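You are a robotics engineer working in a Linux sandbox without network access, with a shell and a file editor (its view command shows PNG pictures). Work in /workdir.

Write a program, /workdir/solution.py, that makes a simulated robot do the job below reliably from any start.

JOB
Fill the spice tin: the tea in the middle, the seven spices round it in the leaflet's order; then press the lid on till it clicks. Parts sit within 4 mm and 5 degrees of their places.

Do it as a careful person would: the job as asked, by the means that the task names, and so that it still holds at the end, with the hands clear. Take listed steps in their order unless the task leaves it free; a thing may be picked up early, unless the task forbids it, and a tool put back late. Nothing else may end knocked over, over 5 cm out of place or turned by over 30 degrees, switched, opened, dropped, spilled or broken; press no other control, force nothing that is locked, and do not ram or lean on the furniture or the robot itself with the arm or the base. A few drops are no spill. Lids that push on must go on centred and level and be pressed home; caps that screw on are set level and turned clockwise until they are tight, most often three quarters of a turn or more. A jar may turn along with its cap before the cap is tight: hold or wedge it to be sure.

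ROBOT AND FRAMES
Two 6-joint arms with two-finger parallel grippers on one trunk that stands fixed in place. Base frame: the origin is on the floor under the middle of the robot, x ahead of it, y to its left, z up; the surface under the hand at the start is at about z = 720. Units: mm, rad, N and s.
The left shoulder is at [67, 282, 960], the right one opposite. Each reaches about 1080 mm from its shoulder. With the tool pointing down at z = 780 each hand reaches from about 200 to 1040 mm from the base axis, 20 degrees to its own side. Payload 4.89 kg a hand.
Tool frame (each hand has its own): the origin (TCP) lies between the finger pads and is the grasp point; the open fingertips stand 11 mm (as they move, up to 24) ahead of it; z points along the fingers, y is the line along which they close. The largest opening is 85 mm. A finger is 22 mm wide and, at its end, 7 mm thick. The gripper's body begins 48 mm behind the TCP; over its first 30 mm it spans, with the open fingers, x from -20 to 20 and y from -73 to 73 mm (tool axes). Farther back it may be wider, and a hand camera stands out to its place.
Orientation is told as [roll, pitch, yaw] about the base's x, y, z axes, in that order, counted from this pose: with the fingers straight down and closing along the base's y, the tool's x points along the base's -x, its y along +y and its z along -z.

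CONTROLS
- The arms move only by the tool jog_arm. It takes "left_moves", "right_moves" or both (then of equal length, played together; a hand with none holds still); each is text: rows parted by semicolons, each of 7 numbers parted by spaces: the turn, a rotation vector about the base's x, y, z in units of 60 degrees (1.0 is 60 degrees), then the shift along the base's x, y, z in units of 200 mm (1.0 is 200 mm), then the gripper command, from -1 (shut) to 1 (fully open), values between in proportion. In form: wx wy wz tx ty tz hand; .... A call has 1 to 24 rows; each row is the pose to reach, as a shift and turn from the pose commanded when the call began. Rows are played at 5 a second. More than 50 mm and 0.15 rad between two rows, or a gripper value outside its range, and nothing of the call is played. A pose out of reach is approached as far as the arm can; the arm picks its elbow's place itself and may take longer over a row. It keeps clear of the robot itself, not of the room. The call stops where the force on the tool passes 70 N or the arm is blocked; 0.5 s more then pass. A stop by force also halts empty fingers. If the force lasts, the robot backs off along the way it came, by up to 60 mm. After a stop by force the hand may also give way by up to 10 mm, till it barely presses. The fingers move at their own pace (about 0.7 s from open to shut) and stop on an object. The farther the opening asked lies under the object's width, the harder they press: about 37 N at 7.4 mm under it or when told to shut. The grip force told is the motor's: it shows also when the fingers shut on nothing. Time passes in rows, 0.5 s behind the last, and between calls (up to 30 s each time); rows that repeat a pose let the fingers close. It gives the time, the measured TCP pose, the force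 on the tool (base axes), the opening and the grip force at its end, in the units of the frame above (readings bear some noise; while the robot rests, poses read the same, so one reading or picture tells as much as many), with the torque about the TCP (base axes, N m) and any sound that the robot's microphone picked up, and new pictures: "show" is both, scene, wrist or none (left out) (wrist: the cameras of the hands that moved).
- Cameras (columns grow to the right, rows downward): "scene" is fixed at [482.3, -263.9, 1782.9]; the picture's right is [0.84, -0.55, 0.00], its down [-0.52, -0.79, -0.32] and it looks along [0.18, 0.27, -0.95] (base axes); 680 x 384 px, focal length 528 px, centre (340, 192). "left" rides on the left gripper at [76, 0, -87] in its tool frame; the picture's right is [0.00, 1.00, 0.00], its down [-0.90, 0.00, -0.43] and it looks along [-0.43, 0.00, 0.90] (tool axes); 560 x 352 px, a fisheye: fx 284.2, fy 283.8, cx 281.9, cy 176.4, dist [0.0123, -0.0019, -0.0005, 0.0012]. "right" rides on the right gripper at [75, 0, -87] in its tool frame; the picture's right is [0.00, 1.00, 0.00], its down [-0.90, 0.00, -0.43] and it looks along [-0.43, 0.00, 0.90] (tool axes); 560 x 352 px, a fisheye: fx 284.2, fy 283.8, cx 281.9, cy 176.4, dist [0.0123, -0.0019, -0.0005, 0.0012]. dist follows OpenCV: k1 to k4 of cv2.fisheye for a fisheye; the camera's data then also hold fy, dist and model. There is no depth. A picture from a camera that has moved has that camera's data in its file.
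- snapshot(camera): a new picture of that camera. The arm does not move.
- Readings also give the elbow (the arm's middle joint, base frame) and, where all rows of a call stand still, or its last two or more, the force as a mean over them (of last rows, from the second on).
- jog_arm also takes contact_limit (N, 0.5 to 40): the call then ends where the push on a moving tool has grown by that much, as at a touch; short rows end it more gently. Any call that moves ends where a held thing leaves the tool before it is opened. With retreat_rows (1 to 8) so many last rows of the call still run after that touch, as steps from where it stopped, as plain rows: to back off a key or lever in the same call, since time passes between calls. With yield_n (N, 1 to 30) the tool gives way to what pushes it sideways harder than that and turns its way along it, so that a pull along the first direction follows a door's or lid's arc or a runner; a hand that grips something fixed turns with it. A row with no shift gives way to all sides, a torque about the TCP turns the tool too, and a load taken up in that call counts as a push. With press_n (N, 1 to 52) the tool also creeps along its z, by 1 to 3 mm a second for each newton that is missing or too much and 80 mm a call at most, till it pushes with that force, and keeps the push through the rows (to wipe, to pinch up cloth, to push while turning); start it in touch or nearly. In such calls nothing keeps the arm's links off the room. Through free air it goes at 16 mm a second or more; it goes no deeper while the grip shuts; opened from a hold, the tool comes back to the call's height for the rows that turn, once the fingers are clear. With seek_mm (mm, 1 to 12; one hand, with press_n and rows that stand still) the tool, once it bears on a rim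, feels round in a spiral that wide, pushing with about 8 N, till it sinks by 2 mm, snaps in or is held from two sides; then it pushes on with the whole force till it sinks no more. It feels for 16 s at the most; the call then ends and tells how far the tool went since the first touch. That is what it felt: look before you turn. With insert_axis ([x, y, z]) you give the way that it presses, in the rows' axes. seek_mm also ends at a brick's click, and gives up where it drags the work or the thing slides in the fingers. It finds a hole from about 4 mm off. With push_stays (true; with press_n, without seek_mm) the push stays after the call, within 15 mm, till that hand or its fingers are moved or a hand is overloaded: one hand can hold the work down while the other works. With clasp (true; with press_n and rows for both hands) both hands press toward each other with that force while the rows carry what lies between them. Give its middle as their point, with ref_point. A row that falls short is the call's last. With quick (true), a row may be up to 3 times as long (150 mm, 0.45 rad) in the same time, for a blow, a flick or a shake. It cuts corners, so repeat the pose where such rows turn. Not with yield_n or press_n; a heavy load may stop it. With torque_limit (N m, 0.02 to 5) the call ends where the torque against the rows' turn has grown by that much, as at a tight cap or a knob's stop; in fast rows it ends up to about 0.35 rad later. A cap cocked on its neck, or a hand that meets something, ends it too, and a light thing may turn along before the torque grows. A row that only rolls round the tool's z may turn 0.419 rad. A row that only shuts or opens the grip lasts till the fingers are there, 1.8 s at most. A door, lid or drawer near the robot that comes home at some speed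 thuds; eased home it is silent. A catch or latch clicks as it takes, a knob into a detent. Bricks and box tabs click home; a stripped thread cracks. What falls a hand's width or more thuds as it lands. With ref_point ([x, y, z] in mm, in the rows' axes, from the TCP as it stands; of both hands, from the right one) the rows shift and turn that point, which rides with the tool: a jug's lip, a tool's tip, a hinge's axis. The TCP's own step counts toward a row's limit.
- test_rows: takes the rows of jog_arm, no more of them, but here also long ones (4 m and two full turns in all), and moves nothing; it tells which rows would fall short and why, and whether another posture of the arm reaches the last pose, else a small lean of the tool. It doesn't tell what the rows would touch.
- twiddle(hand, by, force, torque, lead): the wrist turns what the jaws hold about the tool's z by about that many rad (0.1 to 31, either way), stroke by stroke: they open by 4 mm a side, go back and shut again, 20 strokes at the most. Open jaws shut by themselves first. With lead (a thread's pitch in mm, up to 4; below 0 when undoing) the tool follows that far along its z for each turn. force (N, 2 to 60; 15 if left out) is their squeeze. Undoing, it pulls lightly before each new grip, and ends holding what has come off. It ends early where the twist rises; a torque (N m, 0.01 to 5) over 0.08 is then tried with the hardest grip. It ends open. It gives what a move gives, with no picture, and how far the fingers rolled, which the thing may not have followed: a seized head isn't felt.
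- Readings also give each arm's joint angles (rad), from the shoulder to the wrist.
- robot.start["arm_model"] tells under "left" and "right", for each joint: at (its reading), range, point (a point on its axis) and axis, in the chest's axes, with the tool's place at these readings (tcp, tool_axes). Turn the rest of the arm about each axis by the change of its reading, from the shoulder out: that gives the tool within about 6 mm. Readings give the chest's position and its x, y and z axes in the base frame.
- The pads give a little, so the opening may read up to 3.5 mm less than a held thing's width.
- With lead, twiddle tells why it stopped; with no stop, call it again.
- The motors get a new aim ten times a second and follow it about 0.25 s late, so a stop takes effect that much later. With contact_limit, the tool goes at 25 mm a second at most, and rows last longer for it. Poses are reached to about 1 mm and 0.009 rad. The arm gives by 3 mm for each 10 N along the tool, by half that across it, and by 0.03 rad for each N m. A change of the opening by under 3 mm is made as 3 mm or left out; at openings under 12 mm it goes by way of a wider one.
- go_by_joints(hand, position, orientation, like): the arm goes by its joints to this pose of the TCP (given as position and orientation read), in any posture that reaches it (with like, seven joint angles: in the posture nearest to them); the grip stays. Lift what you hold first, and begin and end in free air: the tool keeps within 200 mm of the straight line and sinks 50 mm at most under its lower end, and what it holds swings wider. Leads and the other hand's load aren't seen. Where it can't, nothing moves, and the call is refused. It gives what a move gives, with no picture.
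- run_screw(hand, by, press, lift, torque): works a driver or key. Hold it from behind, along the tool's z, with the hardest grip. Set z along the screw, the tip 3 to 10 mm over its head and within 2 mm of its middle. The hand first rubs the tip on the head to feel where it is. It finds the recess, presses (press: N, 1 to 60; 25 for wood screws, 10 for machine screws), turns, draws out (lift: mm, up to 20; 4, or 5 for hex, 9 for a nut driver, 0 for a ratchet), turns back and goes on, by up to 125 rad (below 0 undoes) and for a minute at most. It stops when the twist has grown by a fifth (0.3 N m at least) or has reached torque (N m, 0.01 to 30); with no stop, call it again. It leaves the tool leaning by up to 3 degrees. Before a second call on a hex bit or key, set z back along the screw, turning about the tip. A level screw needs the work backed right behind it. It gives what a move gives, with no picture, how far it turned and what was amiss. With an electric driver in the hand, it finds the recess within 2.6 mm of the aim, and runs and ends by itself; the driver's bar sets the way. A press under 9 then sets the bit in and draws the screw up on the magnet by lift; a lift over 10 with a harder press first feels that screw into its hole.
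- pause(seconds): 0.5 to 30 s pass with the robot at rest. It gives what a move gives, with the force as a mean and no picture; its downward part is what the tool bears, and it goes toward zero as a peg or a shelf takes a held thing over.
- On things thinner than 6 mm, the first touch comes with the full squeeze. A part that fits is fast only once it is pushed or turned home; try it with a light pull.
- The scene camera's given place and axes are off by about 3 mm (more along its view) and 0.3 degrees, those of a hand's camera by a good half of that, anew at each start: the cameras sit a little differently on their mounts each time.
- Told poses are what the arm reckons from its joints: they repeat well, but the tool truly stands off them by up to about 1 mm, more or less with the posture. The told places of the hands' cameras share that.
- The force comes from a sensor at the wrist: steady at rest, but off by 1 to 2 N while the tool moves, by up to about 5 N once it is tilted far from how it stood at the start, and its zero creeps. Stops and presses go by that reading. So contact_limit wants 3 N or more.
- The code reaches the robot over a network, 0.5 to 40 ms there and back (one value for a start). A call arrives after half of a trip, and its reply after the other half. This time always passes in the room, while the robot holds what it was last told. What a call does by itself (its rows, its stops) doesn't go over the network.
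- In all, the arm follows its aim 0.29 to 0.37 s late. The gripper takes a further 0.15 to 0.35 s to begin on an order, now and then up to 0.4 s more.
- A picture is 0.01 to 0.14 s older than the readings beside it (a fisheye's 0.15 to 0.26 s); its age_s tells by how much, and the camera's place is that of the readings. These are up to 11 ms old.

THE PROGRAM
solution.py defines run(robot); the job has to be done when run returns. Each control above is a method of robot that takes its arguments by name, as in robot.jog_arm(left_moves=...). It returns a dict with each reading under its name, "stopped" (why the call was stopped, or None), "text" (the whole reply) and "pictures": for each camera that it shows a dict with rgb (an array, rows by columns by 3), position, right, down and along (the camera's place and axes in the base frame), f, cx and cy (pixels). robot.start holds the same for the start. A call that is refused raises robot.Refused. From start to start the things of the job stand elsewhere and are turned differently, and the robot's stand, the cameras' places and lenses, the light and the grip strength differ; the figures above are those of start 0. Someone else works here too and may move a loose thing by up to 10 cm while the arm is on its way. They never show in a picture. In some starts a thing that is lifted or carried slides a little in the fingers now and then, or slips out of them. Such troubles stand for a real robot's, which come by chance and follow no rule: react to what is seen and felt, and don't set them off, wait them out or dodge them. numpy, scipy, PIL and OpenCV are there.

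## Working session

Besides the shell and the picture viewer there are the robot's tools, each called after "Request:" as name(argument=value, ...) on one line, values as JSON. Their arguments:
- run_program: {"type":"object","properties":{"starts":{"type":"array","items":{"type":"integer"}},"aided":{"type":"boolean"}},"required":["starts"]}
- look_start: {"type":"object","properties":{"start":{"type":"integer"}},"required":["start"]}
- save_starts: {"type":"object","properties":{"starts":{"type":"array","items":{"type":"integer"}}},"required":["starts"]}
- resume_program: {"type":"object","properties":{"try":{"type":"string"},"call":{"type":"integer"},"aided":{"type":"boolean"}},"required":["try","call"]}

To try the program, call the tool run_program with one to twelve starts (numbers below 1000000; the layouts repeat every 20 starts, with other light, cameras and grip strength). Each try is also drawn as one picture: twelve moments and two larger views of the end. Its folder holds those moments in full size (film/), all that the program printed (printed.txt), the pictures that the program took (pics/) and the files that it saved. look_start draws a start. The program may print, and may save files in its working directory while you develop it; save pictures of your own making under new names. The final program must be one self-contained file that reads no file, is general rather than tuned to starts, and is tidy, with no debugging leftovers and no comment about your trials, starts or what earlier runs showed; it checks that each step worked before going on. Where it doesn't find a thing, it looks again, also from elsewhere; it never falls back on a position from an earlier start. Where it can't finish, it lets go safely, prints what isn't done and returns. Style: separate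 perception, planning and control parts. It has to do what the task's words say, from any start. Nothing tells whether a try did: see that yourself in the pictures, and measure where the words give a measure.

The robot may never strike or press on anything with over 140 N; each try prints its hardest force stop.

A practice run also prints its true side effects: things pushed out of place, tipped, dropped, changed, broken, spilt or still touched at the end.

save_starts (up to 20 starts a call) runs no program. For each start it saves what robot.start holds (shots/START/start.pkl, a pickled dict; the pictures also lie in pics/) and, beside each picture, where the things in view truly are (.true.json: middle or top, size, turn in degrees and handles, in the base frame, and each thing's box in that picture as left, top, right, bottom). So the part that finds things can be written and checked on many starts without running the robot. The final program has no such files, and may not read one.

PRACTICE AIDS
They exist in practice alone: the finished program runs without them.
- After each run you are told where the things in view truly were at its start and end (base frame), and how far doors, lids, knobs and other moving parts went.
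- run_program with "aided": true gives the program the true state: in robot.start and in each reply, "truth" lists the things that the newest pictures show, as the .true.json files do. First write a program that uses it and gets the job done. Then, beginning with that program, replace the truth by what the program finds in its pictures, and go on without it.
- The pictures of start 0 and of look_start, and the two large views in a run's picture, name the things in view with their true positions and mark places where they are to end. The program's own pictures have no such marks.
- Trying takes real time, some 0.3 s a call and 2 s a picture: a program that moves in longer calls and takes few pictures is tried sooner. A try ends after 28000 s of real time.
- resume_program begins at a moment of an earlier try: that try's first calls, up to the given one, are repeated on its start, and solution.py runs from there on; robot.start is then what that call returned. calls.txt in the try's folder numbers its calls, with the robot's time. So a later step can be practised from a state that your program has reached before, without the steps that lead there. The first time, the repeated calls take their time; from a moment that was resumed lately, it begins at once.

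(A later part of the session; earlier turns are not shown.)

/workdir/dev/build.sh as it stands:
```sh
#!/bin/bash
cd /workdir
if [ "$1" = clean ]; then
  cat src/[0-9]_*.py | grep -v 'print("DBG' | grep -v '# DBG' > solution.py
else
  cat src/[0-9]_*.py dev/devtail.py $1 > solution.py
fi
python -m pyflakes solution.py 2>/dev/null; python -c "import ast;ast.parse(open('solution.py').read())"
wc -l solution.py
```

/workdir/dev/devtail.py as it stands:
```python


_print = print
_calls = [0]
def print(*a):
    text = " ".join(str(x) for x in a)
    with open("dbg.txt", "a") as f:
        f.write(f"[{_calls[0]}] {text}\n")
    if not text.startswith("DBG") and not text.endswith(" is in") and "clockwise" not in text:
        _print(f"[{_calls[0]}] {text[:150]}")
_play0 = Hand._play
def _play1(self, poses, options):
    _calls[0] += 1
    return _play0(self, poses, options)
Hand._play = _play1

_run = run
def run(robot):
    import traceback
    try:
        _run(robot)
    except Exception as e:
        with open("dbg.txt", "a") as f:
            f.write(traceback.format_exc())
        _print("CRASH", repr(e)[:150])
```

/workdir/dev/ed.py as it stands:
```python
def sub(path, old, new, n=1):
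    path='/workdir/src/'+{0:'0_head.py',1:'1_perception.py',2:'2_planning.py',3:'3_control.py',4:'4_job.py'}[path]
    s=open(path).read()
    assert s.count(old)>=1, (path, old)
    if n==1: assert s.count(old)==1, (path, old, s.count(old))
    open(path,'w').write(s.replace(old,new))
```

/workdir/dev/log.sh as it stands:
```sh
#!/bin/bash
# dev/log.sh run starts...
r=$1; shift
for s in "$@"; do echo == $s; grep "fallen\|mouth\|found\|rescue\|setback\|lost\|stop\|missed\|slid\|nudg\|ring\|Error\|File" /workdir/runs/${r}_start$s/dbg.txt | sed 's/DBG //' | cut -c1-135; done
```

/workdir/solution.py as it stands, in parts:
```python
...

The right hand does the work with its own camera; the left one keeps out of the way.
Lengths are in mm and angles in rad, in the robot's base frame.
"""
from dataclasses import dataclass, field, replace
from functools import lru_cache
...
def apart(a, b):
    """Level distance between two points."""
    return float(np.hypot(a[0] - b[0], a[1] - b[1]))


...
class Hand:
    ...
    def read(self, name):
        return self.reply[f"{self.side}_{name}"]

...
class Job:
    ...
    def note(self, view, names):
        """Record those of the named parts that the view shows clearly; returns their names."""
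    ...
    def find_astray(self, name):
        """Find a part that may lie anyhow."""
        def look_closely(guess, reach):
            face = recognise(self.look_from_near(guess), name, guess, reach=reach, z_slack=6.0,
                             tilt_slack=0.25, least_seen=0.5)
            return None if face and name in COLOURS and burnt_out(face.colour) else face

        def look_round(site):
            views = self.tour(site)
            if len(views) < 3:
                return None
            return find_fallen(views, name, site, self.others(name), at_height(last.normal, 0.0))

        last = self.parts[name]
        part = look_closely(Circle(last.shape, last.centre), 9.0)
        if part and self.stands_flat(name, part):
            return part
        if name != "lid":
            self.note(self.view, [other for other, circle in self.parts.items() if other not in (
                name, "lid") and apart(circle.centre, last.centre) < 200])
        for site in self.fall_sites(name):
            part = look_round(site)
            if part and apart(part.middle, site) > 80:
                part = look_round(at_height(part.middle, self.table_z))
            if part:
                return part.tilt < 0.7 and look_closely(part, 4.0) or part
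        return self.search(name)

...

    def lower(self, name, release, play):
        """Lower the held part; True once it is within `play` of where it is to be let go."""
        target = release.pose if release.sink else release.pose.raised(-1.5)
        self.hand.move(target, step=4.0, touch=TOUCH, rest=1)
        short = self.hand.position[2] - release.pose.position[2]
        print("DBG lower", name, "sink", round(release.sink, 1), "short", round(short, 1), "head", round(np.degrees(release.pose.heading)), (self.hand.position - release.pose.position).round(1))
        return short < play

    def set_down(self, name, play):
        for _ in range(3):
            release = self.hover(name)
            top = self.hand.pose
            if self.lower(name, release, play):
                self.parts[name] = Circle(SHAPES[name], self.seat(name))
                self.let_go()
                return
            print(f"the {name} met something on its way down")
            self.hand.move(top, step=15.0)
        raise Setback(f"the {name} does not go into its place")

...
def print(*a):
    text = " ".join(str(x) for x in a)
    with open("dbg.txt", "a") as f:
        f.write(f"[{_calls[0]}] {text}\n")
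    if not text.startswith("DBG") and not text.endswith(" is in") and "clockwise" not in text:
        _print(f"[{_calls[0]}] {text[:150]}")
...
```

Request:
run_program(starts=[35,36,38,53], aided=true)

```text
start 35: the program ran to its end; ended at 327 s after 165 calls; force stops 0; side effects: none; picture: runs/031_start35/film.png
truly, at the start (base frame, mm): spice tin middle [768.0, 30.0, 743.0], turned -44.0 degrees; turmeric pot middle [532.0, 255.0, 745.0], turned -36.0 degrees; cardamom pot middle [642.0, 174.0, 745.0], turned 14.0 degrees; saffron pot middle [567.0, 130.0, 745.0], turned 64.0 degrees; ginger pot middle [457.0, 210.0, 745.0], turned 114.0 degrees; pepper pot middle [512.0, 170.0, 745.0], turned 164.0 degrees; rose petal pot middle [477.0, 295.0, 745.0], turned -146.0 degrees; cinnamon pot middle [587.0, 214.0, 745.0], turned -96.0 degrees; tea leaf pot middle [874.0, -123.0, 745.0], turned -58.0 degrees; window lid middle [969.0, -228.0, 744.0], turned -48.0 degrees; mug middle [659.0, 422.0, 844.0], turned -69.0 degrees; mug middle [712.0, 465.0, 844.0], turned -83.0 degrees; paper napkin middle [585.0, 512.0, 812.0], its own corners [[488.0, 511.0, 837.0], [582.0, 414.0, 834.0], [688.0, 520.0, 808.0], [592.0, 616.0, 808.0]], 100% lying open; paper napkin middle [584.0, 513.0, 810.0], its own corners [[488.0, 512.0, 835.0], [582.0, 414.0, 832.0], [688.0, 520.0, 807.0], [591.0, 616.0, 807.0]], 98% lying open; paper napkin middle [584.0, 512.0, 809.0], its own corners [[488.0, 511.0, 833.0], [582.0, 413.0, 831.0], [688.0, 520.0, 806.0], [592.0, 616.0, 806.0]], 100% lying open; paper napkin middle [584.0, 512.0, 808.0], its own corners [[487.0, 511.0, 832.0], [582.0, 414.0, 829.0], [688.0, 521.0, 805.0], [591.0, 616.0, 805.0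]], 97% lying open
truly, at the end (base frame, mm): spice tin middle [768.0, 30.0, 743.0], turned -44.0 degrees; turmeric pot middle [729.0, -11.0, 743.0], turned -37.0 degrees; cardamom pot middle [775.0, -27.0, 743.0], turned 62.0 degrees; saffron pot middle [816.0, 0.0, 743.0], turned -6.0 degrees; ginger pot middle [822.0, 49.0, 743.0], turned 89.0 degrees; pepper pot middle [788.0, 83.0, 743.0], turned 177.0 degrees; rose petal pot middle [738.0, 78.0, 743.0], turned -74.0 degrees; cinnamon pot middle [711.0, 37.0, 743.0], turned -138.0 degrees; tea leaf pot middle [769.0, 29.0, 743.0], turned -57.0 degrees; window lid middle [768.0, 29.0, 776.0], turned -48.0 degrees; spice tin leaflet middle [954.0, 219.0, 853.0], turned -45.0 degrees; lid tray middle [941.0, -197.0, 729.0], turned -48.0 degrees; spice tray middle [536.0, 202.0, 729.0], turned -36.0 degrees
[15] the fingers cannot get at the tea; nudging it
[21] the tea is not where it was; looking for it
[46] the fingers cannot get at the saffron; nudging it
[52] the saffron is not where it was; looking for it
[82] setback: FAKE turmeric at r 57
[92] setback: FAKE cinnamon at r 56
[96] the tea is 4 mm off its place; sliding it there
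[102] the turmeric is 3 mm off its place; sliding it there
[109] the fingers cannot get at the rose; nudging it
[115] the rose is not where it was; looking for it
[162] done: the tin is filled and its lid has clicked home

start 36: the program ran to its end; ended at 573 s after 246 calls; force stops 0; side effects: none; picture: runs/031_start36/film.png
truly, at the start (base frame, mm): spice tin middle [651.0, -6.0, 743.0], turned -38.0 degrees; turmeric pot middle [410.0, 183.0, 745.0], turned -42.0 degrees; cardamom pot middle [511.0, 92.0, 745.0], turned 8.0 degrees; saffron pot middle [432.0, 55.0, 745.0], turned 58.0 degrees; ginger pot middle [331.0, 146.0, 745.0], turned 108.0 degrees; pepper pot middle [381.0, 101.0, 745.0], turned 158.0 degrees; rose petal pot middle [359.0, 228.0, 745.0], turned -152.0 degrees; cinnamon pot middle [460.0, 137.0, 745.0], turned -102.0 degrees; tea leaf pot middle [714.0, -180.0, 745.0], turned -54.0 degrees; window lid middle [816.0, -279.0, 744.0], turned -44.0 degrees; mug middle [517.0, 351.0, 844.0], turned -69.0 degrees; mug middle [571.0, 395.0, 844.0], turned -83.0 degrees; tea cup middle [630.0, 462.0, 836.0], turned -52.0 degrees; serving tray middle [566.0, 495.0, 820.0], turned -45.0 degrees; paper napkin middle [443.0, 441.0, 812.0], its own corners [[347.0, 441.0, 837.0], [441.0, 343.0, 834.0], [547.0, 449.0, 808.0], [451.0, 545.0, 808.0]], 100% lying open; tea cup middle [688.0, 510.0, 836.0], turned -47.0 degrees
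truly, at the end (base frame, mm): spice tin middle [652.0, -6.0, 743.0], turned -38.0 degrees; turmeric pot middle [611.0, -46.0, 743.0], turned -1.0 degrees; cardamom pot middle [658.0, -62.0, 743.0], turned 45.0 degrees; saffron pot middle [699.0, -36.0, 743.0], turned -16.0 degrees; ginger pot middle [705.0, 13.0, 743.0], turned 83.0 degrees; pepper pot middle [671.0, 48.0, 743.0], turned 176.0 degrees; rose petal pot middle [622.0, 42.0, 743.0], turned -7.0 degrees; cinnamon pot middle [595.0, 1.0, 743.0], turned -144.0 degrees; tea leaf pot middle [652.0, -6.0, 743.0], turned -52.0 degrees; window lid middle [652.0, -6.0, 775.0], turned -39.0 degrees; spice tin leaflet middle [813.0, 148.0, 853.0], turned -45.0 degrees; lid tray middle [786.0, -249.0, 729.0], turned -44.0 degrees; spice tray middle [408.0, 130.0, 729.0], turned -42.0 degrees; peanut packet middle [594.0, 609.0, 848.0], turned -46.0 degrees; mug middle [517.0, 351.0, 844.0], turned -69.0 degrees; mixture packet middle [539.0, 568.0, 828.0], turned -137.0 degrees
[15] the fingers cannot get at the tea; nudging it
[21] the tea is not where it was; looking for it
[27] setback: the arm was stopped (stopped in row 4 (right hand): the held thing left the tool)
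[44] the fingers cannot get at the ginger; nudging it
[50] the ginger is not where it was; looking for it
[92] setback: FAKE turmeric at r 57
[117] the fingers cannot get at the turmeric; nudging it
[152] setback: FAKE rose at r 57
[164] the rose lies askew; standing it up
[164] the fingers cannot get at the rose; nudging it
[180] the rose lies askew; standing it up
[243] done: the tin is filled and its lid has clicked home

start 38: the program ran to its end; ended at 608 s after 267 calls; force stops 0; side effects: none; picture: runs/031_start38/film.png
truly, at the start (base frame, mm): spice tin middle [795.0, -26.0, 743.0], turned -60.0 degrees; turmeric pot middle [573.0, 222.0, 745.0], turned -42.0 degrees; cardamom pot middle [673.0, 131.0, 745.0], turned 8.0 degrees; saffron pot middle [594.0, 95.0, 745.0], turned 58.0 degrees; ginger pot middle [494.0, 186.0, 745.0], turned 108.0 degrees; pepper pot middle [544.0, 140.0, 745.0], turned 158.0 degrees; rose petal pot middle [522.0, 268.0, 745.0], turned -152.0 degrees; cinnamon pot middle [623.0, 177.0, 745.0], turned -102.0 degrees; tea leaf pot middle [906.0, -195.0, 745.0], turned -55.0 degrees; window lid middle [1006.0, -296.0, 744.0], turned -45.0 degrees; mug middle [694.0, 386.0, 844.0], turned -69.0 degrees; mug middle [748.0, 430.0, 844.0], turned -83.0 degrees; paper napkin middle [620.0, 477.0, 812.0], its own corners [[524.0, 476.0, 837.0], [618.0, 378.0, 834.0], [724.0, 484.0, 808.0], [627.0, 580.0, 808.0]], 100% lying open; paper napkin middle [619.0, 477.0, 810.0], its own corners [[523.0, 476.0, 835.0], [617.0, 379.0, 832.0], [723.0, 485.0, 807.0], [627.0, 581.0, 807.0]], 98% lying open; paper napkin middle [620.0, 477.0, 809.0], its own corners [[523.0, 476.0, 833.0], [617.0, 378.0, 831.0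], [724.0, 485.0, 806.0], [627.0, 581.0, 806.0]], 100% lying open; paper napkin middle [619.0, 477.0, 808.0], its own corners [[523.0, 476.0, 832.0], [617.0, 378.0, 829.0], [723.0, 485.0, 805.0], [627.0, 581.0, 805.0]], 97% lying open
truly, at the end (base frame, mm): spice tin middle [795.0, -26.0, 743.0], turned -60.0 degrees; turmeric pot middle [758.0, -68.0, 743.0], turned -50.0 degrees; cardamom pot middle [806.0, -82.0, 743.0], turned 77.0 degrees; saffron pot middle [845.0, -52.0, 743.0], turned -13.0 degrees; ginger pot middle [847.0, -3.0, 743.0], turned 83.0 degrees; pepper pot middle [811.0, 29.0, 743.0], turned 172.0 degrees; rose petal pot middle [762.0, 20.0, 743.0], turned -83.0 degrees; cinnamon pot middle [738.0, -24.0, 743.0], turned -150.0 degrees; tea leaf pot middle [795.0, -26.0, 743.0], turned -53.0 degrees; window lid middle [795.0, -26.0, 776.0], turned -30.0 degrees; spice tin leaflet middle [994.0, 175.0, 853.0], turned -40.0 degrees; spice tray middle [571.0, 170.0, 729.0], turned -42.0 degrees; lid tray middle [976.0, -266.0, 729.0], turned -45.0 degrees
[15] the fingers cannot get at the tea; nudging it
[21] the tea is not where it was; looking for it
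[46] the fingers cannot get at the saffron; nudging it
[52] the saffron is not where it was; looking for it
[70] setback: the arm was stopped (stopped in row 4 (right hand): the held thing left the tool)
[80] setback: FAKE cardamom at r 56
[101] the cardamom lies askew; standing it up
[101] the fingers cannot get at the cardamom; nudging it
[117] the cardamom lies askew; standing it up
[132] the tea is 5 mm off its place; sliding it there
[151] the fingers cannot get at the turmeric; nudging it
[157] the turmeric is not where it was; looking for it
[163] setback: FAKE turmeric at r 68
[186] the turmeric lies askew; standing it up
[186] the fingers cannot get at the turmeric; nudging it
[264] done: the tin is filled and its lid has clicked home

start 53: the program ran to its end; ended at 696 s after 279 calls; force stops 0; side effects: none; picture: runs/031_start53/film.png
truly, at the start (base frame, mm): spice tin middle [753.0, 14.0, 743.0], turned -66.0 degrees; turmeric pot middle [544.0, 275.0, 745.0], turned -47.0 degrees; cardamom pot middle [637.0, 176.0, 745.0], turned 3.0 degrees; saffron pot middle [555.0, 146.0, 745.0], turned 53.0 degrees; ginger pot middle [463.0, 245.0, 745.0], turned 103.0 degrees; pepper pot middle [509.0, 196.0, 745.0], turned 153.0 degrees; rose petal pot middle [498.0, 325.0, 745.0], turned -157.0 degrees; cinnamon pot middle [591.0, 225.0, 745.0], turned -107.0 degrees; tea leaf pot middle [889.0, -138.0, 745.0], turned -60.0 degrees; window lid middle [980.0, -246.0, 744.0], turned -50.0 degrees; mug middle [659.0, 422.0, 844.0], turned -69.0 degrees; spice tray middle [538.0, 223.0, 729.0], turned -47.0 degrees; paper napkin middle [584.0, 512.0, 812.0], its own corners [[488.0, 512.0, 837.0], [582.0, 414.0, 834.0], [688.0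, 520.0, 808.0], [592.0, 616.0, 808.0]], 100% lying open; paper napkin middle [584.0, 513.0, 810.0], its own corners [[487.0, 512.0, 835.0], [582.0, 414.0, 832.0], [688.0, 521.0, 807.0], [591.0, 617.0, 807.0]], 98% lying open; paper napkin middle [584.0, 512.0, 809.0], its own corners [[488.0, 511.0, 833.0], [582.0, 414.0, 831.0], [688.0, 520.0, 806.0], [592.0, 616.0, 806.0]], 100% lying open; mug middle [712.0, 466.0, 844.0], turned -83.0 degrees
truly, at the end (base frame, mm): spice tin middle [753.0, 14.0, 743.0], turned -66.0 degrees; turmeric pot middle [710.0, -22.0, 743.0], turned -11.0 degrees; cardamom pot middle [755.0, -43.0, 743.0], turned 44.0 degrees; saffron pot middle [799.0, -21.0, 743.0], turned -22.0 degrees; ginger pot middle [809.0, 28.0, 743.0], turned 78.0 degrees; pepper pot middle [777.0, 66.0, 743.0], turned 177.0 degrees; rose petal pot middle [728.0, 64.0, 743.0], turned -86.0 degrees; cinnamon pot middle [698.0, 26.0, 743.0], turned -149.0 degrees; tea leaf pot middle [754.0, 14.0, 743.0], turned -60.0 degrees; window lid middle [753.0, 14.0, 776.0], turned -38.0 degrees; spice tin leaflet middle [984.0, 238.0, 853.0], turned -50.0 degrees; spice tray middle [538.0, 223.0, 729.0], turned -47.0 degrees; lid tray middle [953.0, -214.0, 729.0], turned -50.0 degrees
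[14] the fingers cannot get at the tea; nudging it
[20] the tea is not where it was; looking for it
[45] the fingers cannot get at the saffron; nudging it
[51] the saffron is not where it was; looking for it
[69] setback: FAKE cardamom at r 56
[114] the cardamom lies askew; standing it up
[114] the fingers cannot get at the cardamom; nudging it
[130] the cardamom lies askew; standing it up
[164] setback: the arm was stopped (stopped in row 4 (right hand): the held thing left the tool)
[169] the fingers cannot get at the turmeric; nudging it
[175] the turmeric is not where it was; looking for it
[181] setback: FAKE turmeric at r 59
[276] done: the tin is filled and its lid has clicked home
```

```bash
cd /workdir; dev/log.sh 031 36 38 53 | grep -v ring; dev/build.sh clean; awk 'length>100{print FILENAME": "FNR": "length}' solution.py; python -m pyflakes solution.py; python -m pycodestyle --max-line-length=100 solution.py 2>&1 | head; grep -n "DBG\|dbg" solution.py
```

```text
== 36
[15] the fingers cannot get at the tea; nudging it
[27] setback: the arm was stopped (stopped in row 4 (right hand): the held thing left the tool)
[30] found tea err[-0.3,0.5,-0.1] 0 True
[44] the fingers cannot get at the ginger; nudging it
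[92] setback: FAKE turmeric at r 57
[104] fallen turmeric 0.81 [548.9  23.3 738.6] 4 169
[104] mouth [0.624, 0.0]
[113] fallen turmeric 0.85 [547.1  21.6 737.4] 4 83
[113] mouth [0.722, 0.0]
[115] found turmeric err[-0.9,0.3,0.9] 1 True
[117] the fingers cannot get at the turmeric; nudging it
[152] setback: FAKE rose at r 57
[164] fallen rose 0.79 [580.1  76.1 754.6] 71 133
[164] mouth [0.11, -0.044]
[164] found rose err[-12.3,14.2,-14.2] 71 False
[164] the fingers cannot get at the rose; nudging it
[180] fallen rose 0.75 [572.2  74.7 754.3] 51 133
[180] mouth [0.226, 0.0]
[180] found rose err[-9.9,12.5,-7.8] 51 False
[180] rescue rose tilt 51 head -45 lean 0 65.0 hold -51 land [519.  86. 766.] -35 -51
[195] found rose err[-0.1,0.2,0.4] 1 True
== 38
[15] the fingers cannot get at the tea; nudging it
[46] the fingers cannot get at the saffron; nudging it
[70] setback: the arm was stopped (stopped in row 4 (right hand): the held thing left the tool)
[73] found cardamom err[-0.1,-0.3,1.1] 0 True
[80] setback: FAKE cardamom at r 56
[92] fallen cardamom 0.77 [761.8   6.4 746.3] 91 136
[92] mouth [0.0, 0.114]
[101] fallen cardamom 0.84 [761.1   6.2 747. ] 89 -44
[101] mouth [0.073, -0.087]
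[101] found cardamom err[13.8,-14.0,-19.8] 89 False
[101] the fingers cannot get at the cardamom; nudging it
[117] fallen cardamom 0.77 [750.    8.7 746.3] 92 138
[117] mouth [-0.057, 0.102]
[117] found cardamom err[15.2,-12.9,-19.1] 88 False
[117] rescue cardamom tilt 88 head 141 lean 25 65.0 hold -63 land [667. 138. 768.] 129 -55
[131] found cardamom err[0.2,0.2,0.9] 0 True
[132] the tea is 5 mm off its place; sliding it there
[151] the fingers cannot get at the turmeric; nudging it
[163] setback: FAKE turmeric at r 68
[175] fallen turmeric 0.74 [645.9  77.9 749.8] 21 135
[175] mouth [0.372, 0.0]
[184] fallen turmeric 0.78 [646.   76.7 751.1] 21 136
[184] mouth [0.737, 0.0]
[186] found turmeric err[-5.2,4.4,0.0] 19 False
[186] the fingers cannot get at the turmeric; nudging it
[192] found turmeric err[-0.6,-0.0,1.6] 1 True
== 53
[14] the fingers cannot get at the tea; nudging it
[45] the fingers cannot get at the saffron; nudging it
[69] setback: FAKE cardamom at r 56
[81] fallen cardamom 0.54 [669.8  96.6 743.8] 93 -43
[88] fallen cardamom 0.44 [ 969.7 -175.5  772.1] 40 40
[96] fallen cardamom 0.29 [ 865.6 -322.9  750. ] 52 40
[105] fallen cardamom 1.08 [670.5  96.6 743.7] 91 136
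[105] mouth [0.125, -0.02]
[114] fallen cardamom 1.02 [670.2  96.7 743.2] 90 -43
[114] mouth [-0.093, 0.048]
[114] found cardamom err[-13.6,13.8,-19.7] 90 False
[114] the fingers cannot get at the cardamom; nudging it
[130] fallen cardamom 0.92 [648.2 100.4 743.2] 90 -45
[130] mouth [-0.105, 0.062]
[130] found cardamom err[-12.2,14.8,-18.7] 90 False
[130] rescue cardamom tilt 90 head -47 lean 25 65.0 hold -65 land [645. 170. 768.] -41 -55
[145] found cardamom err[0.5,0.9,1.3] 0 True
[164] setback: the arm was stopped (stopped in row 4 (right hand): the held thing left the tool)
[167] found turmeric err[1.1,1.2,1.2] 0 True
[169] the fingers cannot get at the turmeric; nudging it
[181] setback: FAKE turmeric at r 59
[193] fallen turmeric 0.92 [654.6  69.6 739.3] 4 -178
[193] mouth [0.723, 0.0]
[202] fallen turmeric 0.95 [653.3  69.9 741.5] 4 -118
[202] mouth [0.766, 0.0]
[204] found turmeric err[0.4,0.4,2.1] 0 True
1877 solution.py
python3.13: No module named pycodestyle
python3.13: No module named pyflakes
```

```bash
cd /workdir; cat > dev/lint.py <<'E'
import ast,re,collections
src=open('/workdir/solution.py').read(); tree=ast.parse(src)
words=collections.Counter(re.findall(r'\w+',src))
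for n in ast.walk(tree):
    names=[]
    if isinstance(n,(ast.FunctionDef,ast.ClassDef)): names=[n.name]
    if isinstance(n,(ast.Import,ast.ImportFrom)): names=[a.asname or a.name for a in n.names]
    if isinstance(n,ast.Name) and isinstance(n.ctx,ast.Store): names=[n.id]
    if isinstance(n,ast.Attribute) and isinstance(n.ctx,ast.Store): names=[n.attr]
    for x in names:
        if words[x]<2 and not x.startswith('__') and x!='run': print('once',x,n.lineno)
for f in ast.walk(tree):
    if isinstance(f,ast.FunctionDef):
        st={n.id for n in ast.walk(f) if isinstance(n,ast.Name) and isinstance(n.ctx,ast.Store)}|{a.arg for a in f.args.args}
        ld={n.id for n in ast.walk(f) if isinstance(n,ast.Name) and isinstance(n.ctx,ast.Load)}
        u=st-ld-{'_','self','cls'}
        if u: print('unused',f.name,u)
print(re.findall(r'\n\n\n\n+.*',src), [i for i,l in enumerate(src.split('\n'),1) if l!=l.rstrip()])
E
python3 dev/lint.py; tail -42 solution.py; sed -n 1,55p src/1_perception.py; sed -n '/^def spoke_scales/,/^def radial_error/p;/^def levelled/,/^def trace_held/p;/^class OutlineMatcher/,/^def mouth_evidence/p' src/1_perception.py
```

```text
unused lower {'name'}
[] []
            self.stand_up("lid")
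            raise Setback("the lid did not click")
        self.check_lid()

    def withdraw(self):
        self.recover()
        self.rise_to(self.table_z + HIGH)

    def attempt(self, step, *arguments):
        """Do a step, again after each setback; a fit that breaks down counts as one."""
        for count in range(ATTEMPTS):
            try:
                if count:
                    self.recover()
                return step(*arguments)
            except (Setback, ValueError, cv2.error) as setback:
                print(f"setback: {setback}")
        raise Setback("too many setbacks")

    def do(self):
        self.attempt(self.park_other_arm)
        self.attempt(self.calibrate)
        self.attempt(self.read_leaflet)
        for _ in range(2 * len(COLOURS)):
            if self.pots_missing():
                self.attempt(self.put_in, self.pots_missing()[0])
        self.attempt(self.shut_tin)


def run(robot):
    job = Job(robot)
    try:
        job.do()
        print("done: the tin is filled and its lid has clicked home")
    except Setback as setback:
        missing = [name for name in COLOURS if name not in job.pots_inside()]
        print(f"not done ({setback}): the lid is not pressed home;",
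              f"pots not in the tin: {', '.join(missing) or 'none'}")
    try:
        job.attempt(job.withdraw)
    except Setback:
        print("the hand could not be drawn clear")
# ======================================================================================
# Perception
# ======================================================================================

class View:
    """A fisheye picture of the hand camera, with the pose of the tool that took it."""

    def __init__(self, picture, tcp, tool, opening, mount=np.zeros(6)):
        self.rgb = np.ascontiguousarray(picture["rgb"][..., :3]).astype(np.float32)
        self.focal = np.array([picture["f"], picture["fy"]], float)
        self.middle = np.array([picture["cx"], picture["cy"]], float)
        self.dist = np.asarray(picture["dist"], float)
        left, _, right = np.linalg.svd([picture["right"], picture["down"], picture["along"]])
        self.told = np.asarray(picture["position"], float), left @ right
        self.origin, self.axes = self.mounted(mount)
        self.tcp, self.tool = tcp, tool
        self.free = np.zeros(self.rgb.shape[:2], np.uint8)
        self.free[3:-3, 3:-3] = 1
        self._hide_gripper(opening)
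        self._remove_cast()

    def mounted(self, mount):
        """The camera's origin and axes (rows), given the error of its mount."""
        origin, axes = self.told
        return origin + mount[:3] @ axes, turn(mount[3:]).T @ axes

    def _stretch(self, angle):
        return 1 + np.polyval([*self.dist[::-1], 0], angle ** 2)

    def project(self, points):
        local = (np.asarray(points, float) - self.origin) @ self.axes.T
        off_axis = np.hypot(local[..., 0], local[..., 1]) + 1e-9
        angle = np.arctan2(off_axis, local[..., 2])
        scale = angle * self._stretch(np.minimum(angle, 1.5)) / off_axis
        return self.middle + self.focal * local[..., :2] * scale[..., None]

    def rays(self, pixels):
        """Unit rays through the pixels, in the camera's axes."""
        scaled = (np.asarray(pixels, float) - self.middle) / self.focal
        bent = np.linalg.norm(scaled, axis=-1) + 1e-9
        angle = bent
        for _ in range(5):
            angle = bent / self._stretch(angle)
        return np.concatenate([scaled * (np.sin(angle) / bent)[..., None],
                               np.cos(angle)[..., None]], -1)

    def sample(self, points):
        """Colours at a grid of points, and whether each is in free sight."""
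        where = self.project(points).astype(np.float32)
        colours = cv2.remap(self.rgb, where, None, cv2.INTER_CUBIC,
                            borderMode=cv2.BORDER_REPLICATE)
        return colours.clip(0, 255), cv2.remap(self.free, where, None, cv2.INTER_NEAREST) > 0

    def pixel_size(self, point):
        return float(np.linalg.norm(point - self.origin) / self.focal[0])
def spoke_scales(view, circle):
    """For every spoke of every edge, the length along it that one pixel covers."""
    spokes = circle.spokes(SPOKES)
    scales = []
    for radius, _ in circle.shape.edges:
        outline = view.project(circle.centre + radius * spokes)
        outward = view.project(circle.centre + (radius + 1.0) * spokes) - outline
        along = np.roll(outline, -1, axis=0) - np.roll(outline, 1, axis=0)
        across = np.abs(outward[:, 0] * along[:, 1] - outward[:, 1] * along[:, 0])
        scales.append(np.linalg.norm(along, axis=1) / (across + 1e-9))
    return np.clip(scales, 0.2, 5.0)


def edge_strength(view, circle, scales, reach):
    """How much each edge shows along every spoke, at offsets up to `reach` pixels from it."""
    blur, margin = 1.1 * STEPS_PER_PIXEL, 4 * STEPS_PER_PIXEL
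    count = int(np.ceil(reach * STEPS_PER_PIXEL)) + margin
    offsets = np.arange(-count, count + 1) / STEPS_PER_PIXEL
    spokes = circle.spokes(SPOKES)
    strengths, in_sight = [], []
    for (radius, look), scale in zip(circle.shape.edges, scales):
        radii = radius + scale[:, None] * offsets
        colours, free = view.sample(circle.centre + spokes[:, None] * radii[..., None])
        whiteness = np.sqrt(colours.min(-1))
        order, gain = {"ridge": (2, -blur ** 2), "rise": (1, blur), "fall": (1, -blur)}[look]
        strength = gain * gaussian_filter1d(whiteness, blur, axis=1, order=order)
        strengths.append((strength * free)[:, margin:-margin])
        in_sight.append(free[:, count])
    return np.vstack(strengths), np.concatenate(in_sight), offsets[margin:-margin]


def best_shift(view, circle, reach):
    """Slide the circle in its plane to where its edges show best."""
    scales = spoke_scales(view, circle)
    swell = np.arange(-2, 2.1, 0.5)
    strength, _, offsets = edge_strength(view, circle, scales, 1.5 * reach / scales.min() + 3)
    strength = np.tanh(strength / EDGE_FULL)
    spokes = circle.spokes(SPOKES)
    count = int(np.ceil(reach / (0.7 * view.pixel_size(circle.centre))))
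    grid = np.linspace(-reach, reach, 2 * count + 1)
    shifts = (grid[:, None, None] * spokes[0] + grid[:, None] * spokes[SPOKES // 4]).reshape(-1, 3)
    rows = np.arange(0, len(strength), 2)
    outward = shifts @ spokes[rows % SPOKES].T
    across = ((shifts ** 2).sum(1)[:, None] - outward ** 2) / (2 * circle.shape.radius)
    wanted = (outward - across)[:, None] + view.pixel_size(circle.centre) * swell[:, None]
    columns = np.rint((wanted / scales.ravel()[rows] - offsets[0]) * STEPS_PER_PIXEL).astype(int)
    score = strength[rows, columns.clip(0, len(offsets) - 1)].sum(-1) - np.abs(swell)
    return replace(circle, centre=circle.centre + shifts[score.max(1).argmax()])


def edge_points(view, circle, window):
    """Edge points within a window (pixels) of the circle: their rays, radii and scales."""
    scales = spoke_scales(view, circle)
    strength, in_sight, offsets = edge_strength(view, circle, scales, window)
    rows, scales = np.arange(len(strength)), scales.ravel()
    peak = strength[:, 1:-1].argmax(1) + 1
    before, top, after = (strength[rows, peak + k] for k in (-1, 0, 1))
    found = in_sight & (top > EDGE_FLOOR) & (top >= before) & (top >= after)
    fine = 0.5 * (before - after) / np.minimum(before - 2 * top + after, -1e-9)
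    offset = scales * (offsets[peak] + fine.clip(-0.5, 0.5) / STEPS_PER_PIXEL)
    radii = np.repeat([radius for radius, _ in circle.shape.edges], SPOKES)
    points = circle.centre + circle.spokes(SPOKES)[rows % SPOKES] * (radii + offset)[:, None]
    return view.rays(view.project(points[found])), radii[found], scales[found], in_sight.sum()


def radial_error(origin, rays, radii, centre, normal):
def levelled(view, circle, levels):
    """Slide the circle along its line of sight to a level that it is near, if there is one."""
    z = min(levels, key=lambda level: abs(level - circle.centre[2]))
    if abs(z - circle.centre[2]) > LEVEL_PLAY:
        return circle
    sight = circle.centre - view.origin
    return replace(circle, centre=view.origin + sight * (z - view.origin[2]) / sight[2])


def trace_held(view, expected):
class OutlineMatcher:
    """Tells how well a part, in any pose, fits the edges in several views of one site."""
    HALF = 260

    def __init__(self, views, site, blur, count):
        self.site, self.count = site, count
        grid = level_grid(site, 1.0, self.HALF)
        grains = [gaussian_filter(edge_grain(view, grid, 2.0)[0], blur) for view in views]
        self.maps = [(view.origin, np.float32(np.dstack([grain.real, grain.imag])))
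                     for view, grain in zip(views, grains)]

    def outline(self, part):
        """Points where edges may show, their tangents, and the normals of face and wall."""
        spokes = part.spokes(self.count)
        axis, around = np.tile(part.normal, (self.count, 1)), np.cross(part.normal, spokes)
        rim = part.shape.radius * spokes
        if part.shape is LID:
            curves = [(part.centre + radius * spokes, around, axis, spokes)
                      for radius, _ in part.shape.edges]
        else:
            curves = [(part.centre + rim, around, axis, spokes),
                      (part.foot + rim, around, -axis, spokes),
                      (part.middle + rim, axis, 0 * axis, spokes)]
        return np.concatenate(curves, axis=1)

    def scores(self, part, shifts=np.zeros((1, 3))):
        """The fit of the part when moved by each of the level shifts."""
        points, tangents, faces, walls = self.outline(part)
        high = points[:, 2] > part.middle[2] - (np.inf if part.shape is LID else 12.0)
        fits = []
        for origin, grain in self.maps:
            sight = unit(origin - part.middle)
            shown = high & ((faces @ sight > 0.05) | (walls @ sight > -0.2))
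            depth = np.float32(origin[2] - points[shown, 2])
            slant = (flat(points[shown] - origin) + flat(shifts)[:, None]) / depth
            along = flat(tangents[shown]) + slant * np.float32(tangents[shown, 2])
            cells = (slant * np.float32(origin[2] - self.site[2])
                     + flat(origin - self.site + self.HALF))
            edges = cv2.remap(grain, np.dstack([cells.real, cells.imag]), None, cv2.INTER_LINEAR)
            fits.append(-(flat(edges) * np.conj(along) / along).real)
        return np.hstack(fits).mean(1)

    def refine(self, part):
        """The best pose near the part's, and its fit."""
        sideways = part.spokes(4)[:2] / part.shape.radius

        def moved(x):
            return Circle.round_middle(part.shape, part.middle + x[:3],
                                       unit(part.normal + x[3:] @ sideways))

        steps = np.vstack([np.zeros(5), 3 * np.eye(5)]) - 0.5
        fit = minimize(lambda x: -self.scores(moved(x))[0], np.zeros(5), method="Nelder-Mead",
                       options={"initial_simplex": steps, "xatol": 0.2, "fatol": 0.002})
        return -fit.fun, moved(fit.x)


def resting_poses(shape, site):
    """The part at every tilt and height at which it may have come to rest over the site."""
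    step = np.radians(8.0 if shape is LID else 22.5)
    for tilt in step * np.arange(5):
        count = max(1, round(2.2 * np.pi * np.sin(tilt) / step))
        for azimuth in np.linspace(0, 2 * np.pi, count, endpoint=False):
            normal = np.sin(tilt) * direction(azimuth) + np.cos(tilt) * UP
            for support in (3.0, 12.0, 22.0, 32.0, 43.0):
                yield Circle.round_middle(
                    shape, site + (support + shape.half_height(tilt)) * UP, normal)


def mouth_evidence(views, pot, name):
```

```bash
cd /workdir; cat > /tmp/e.py <<'E'
exec(open('/workdir/dev/ed.py').read())
sub(4,'def lower(self, name, release, play):','def lower(self, release, play):')
sub(4,'print("DBG lower", name,','print("DBG lower", self.held,')
sub(4,'self.lower(name, release, play)','self.lower(release, play)')
sub(4,'''            self.note(self.view, [other for other, circle in self.parts.items() if other not in (
                name, "lid") and apart(circle.centre, last.centre) < 200])
''','''            near = {other for other, circle in self.parts.items()
                    if apart(circle.centre, last.centre) < 200}
            self.note(self.view, sorted(near - {name, "lid"}))
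''')
sub(0,'''The right hand does the work with its own camera; the left one keeps out of the way.
''','''The right hand does the work with its own camera; the left one keeps out of the way.
Perception finds the round parts and reads the leaflet, planning chooses poses, control
plays them, and the job runs the steps, checks each one and puts right what went wrong.
''')
E
python3 /tmp/e.py; dev/build.sh clean; python3 dev/lint.py; awk 'length>100' solution.py; grep -n "DBG\|dbg\|open(\|truth" solution.py; cp solution.py dev/candidate_1.py; md5sum solution.py
```

```text
1880 solution.py
[] []
1755af48a9bec96a2781cef4a49c6ced  solution.py
```

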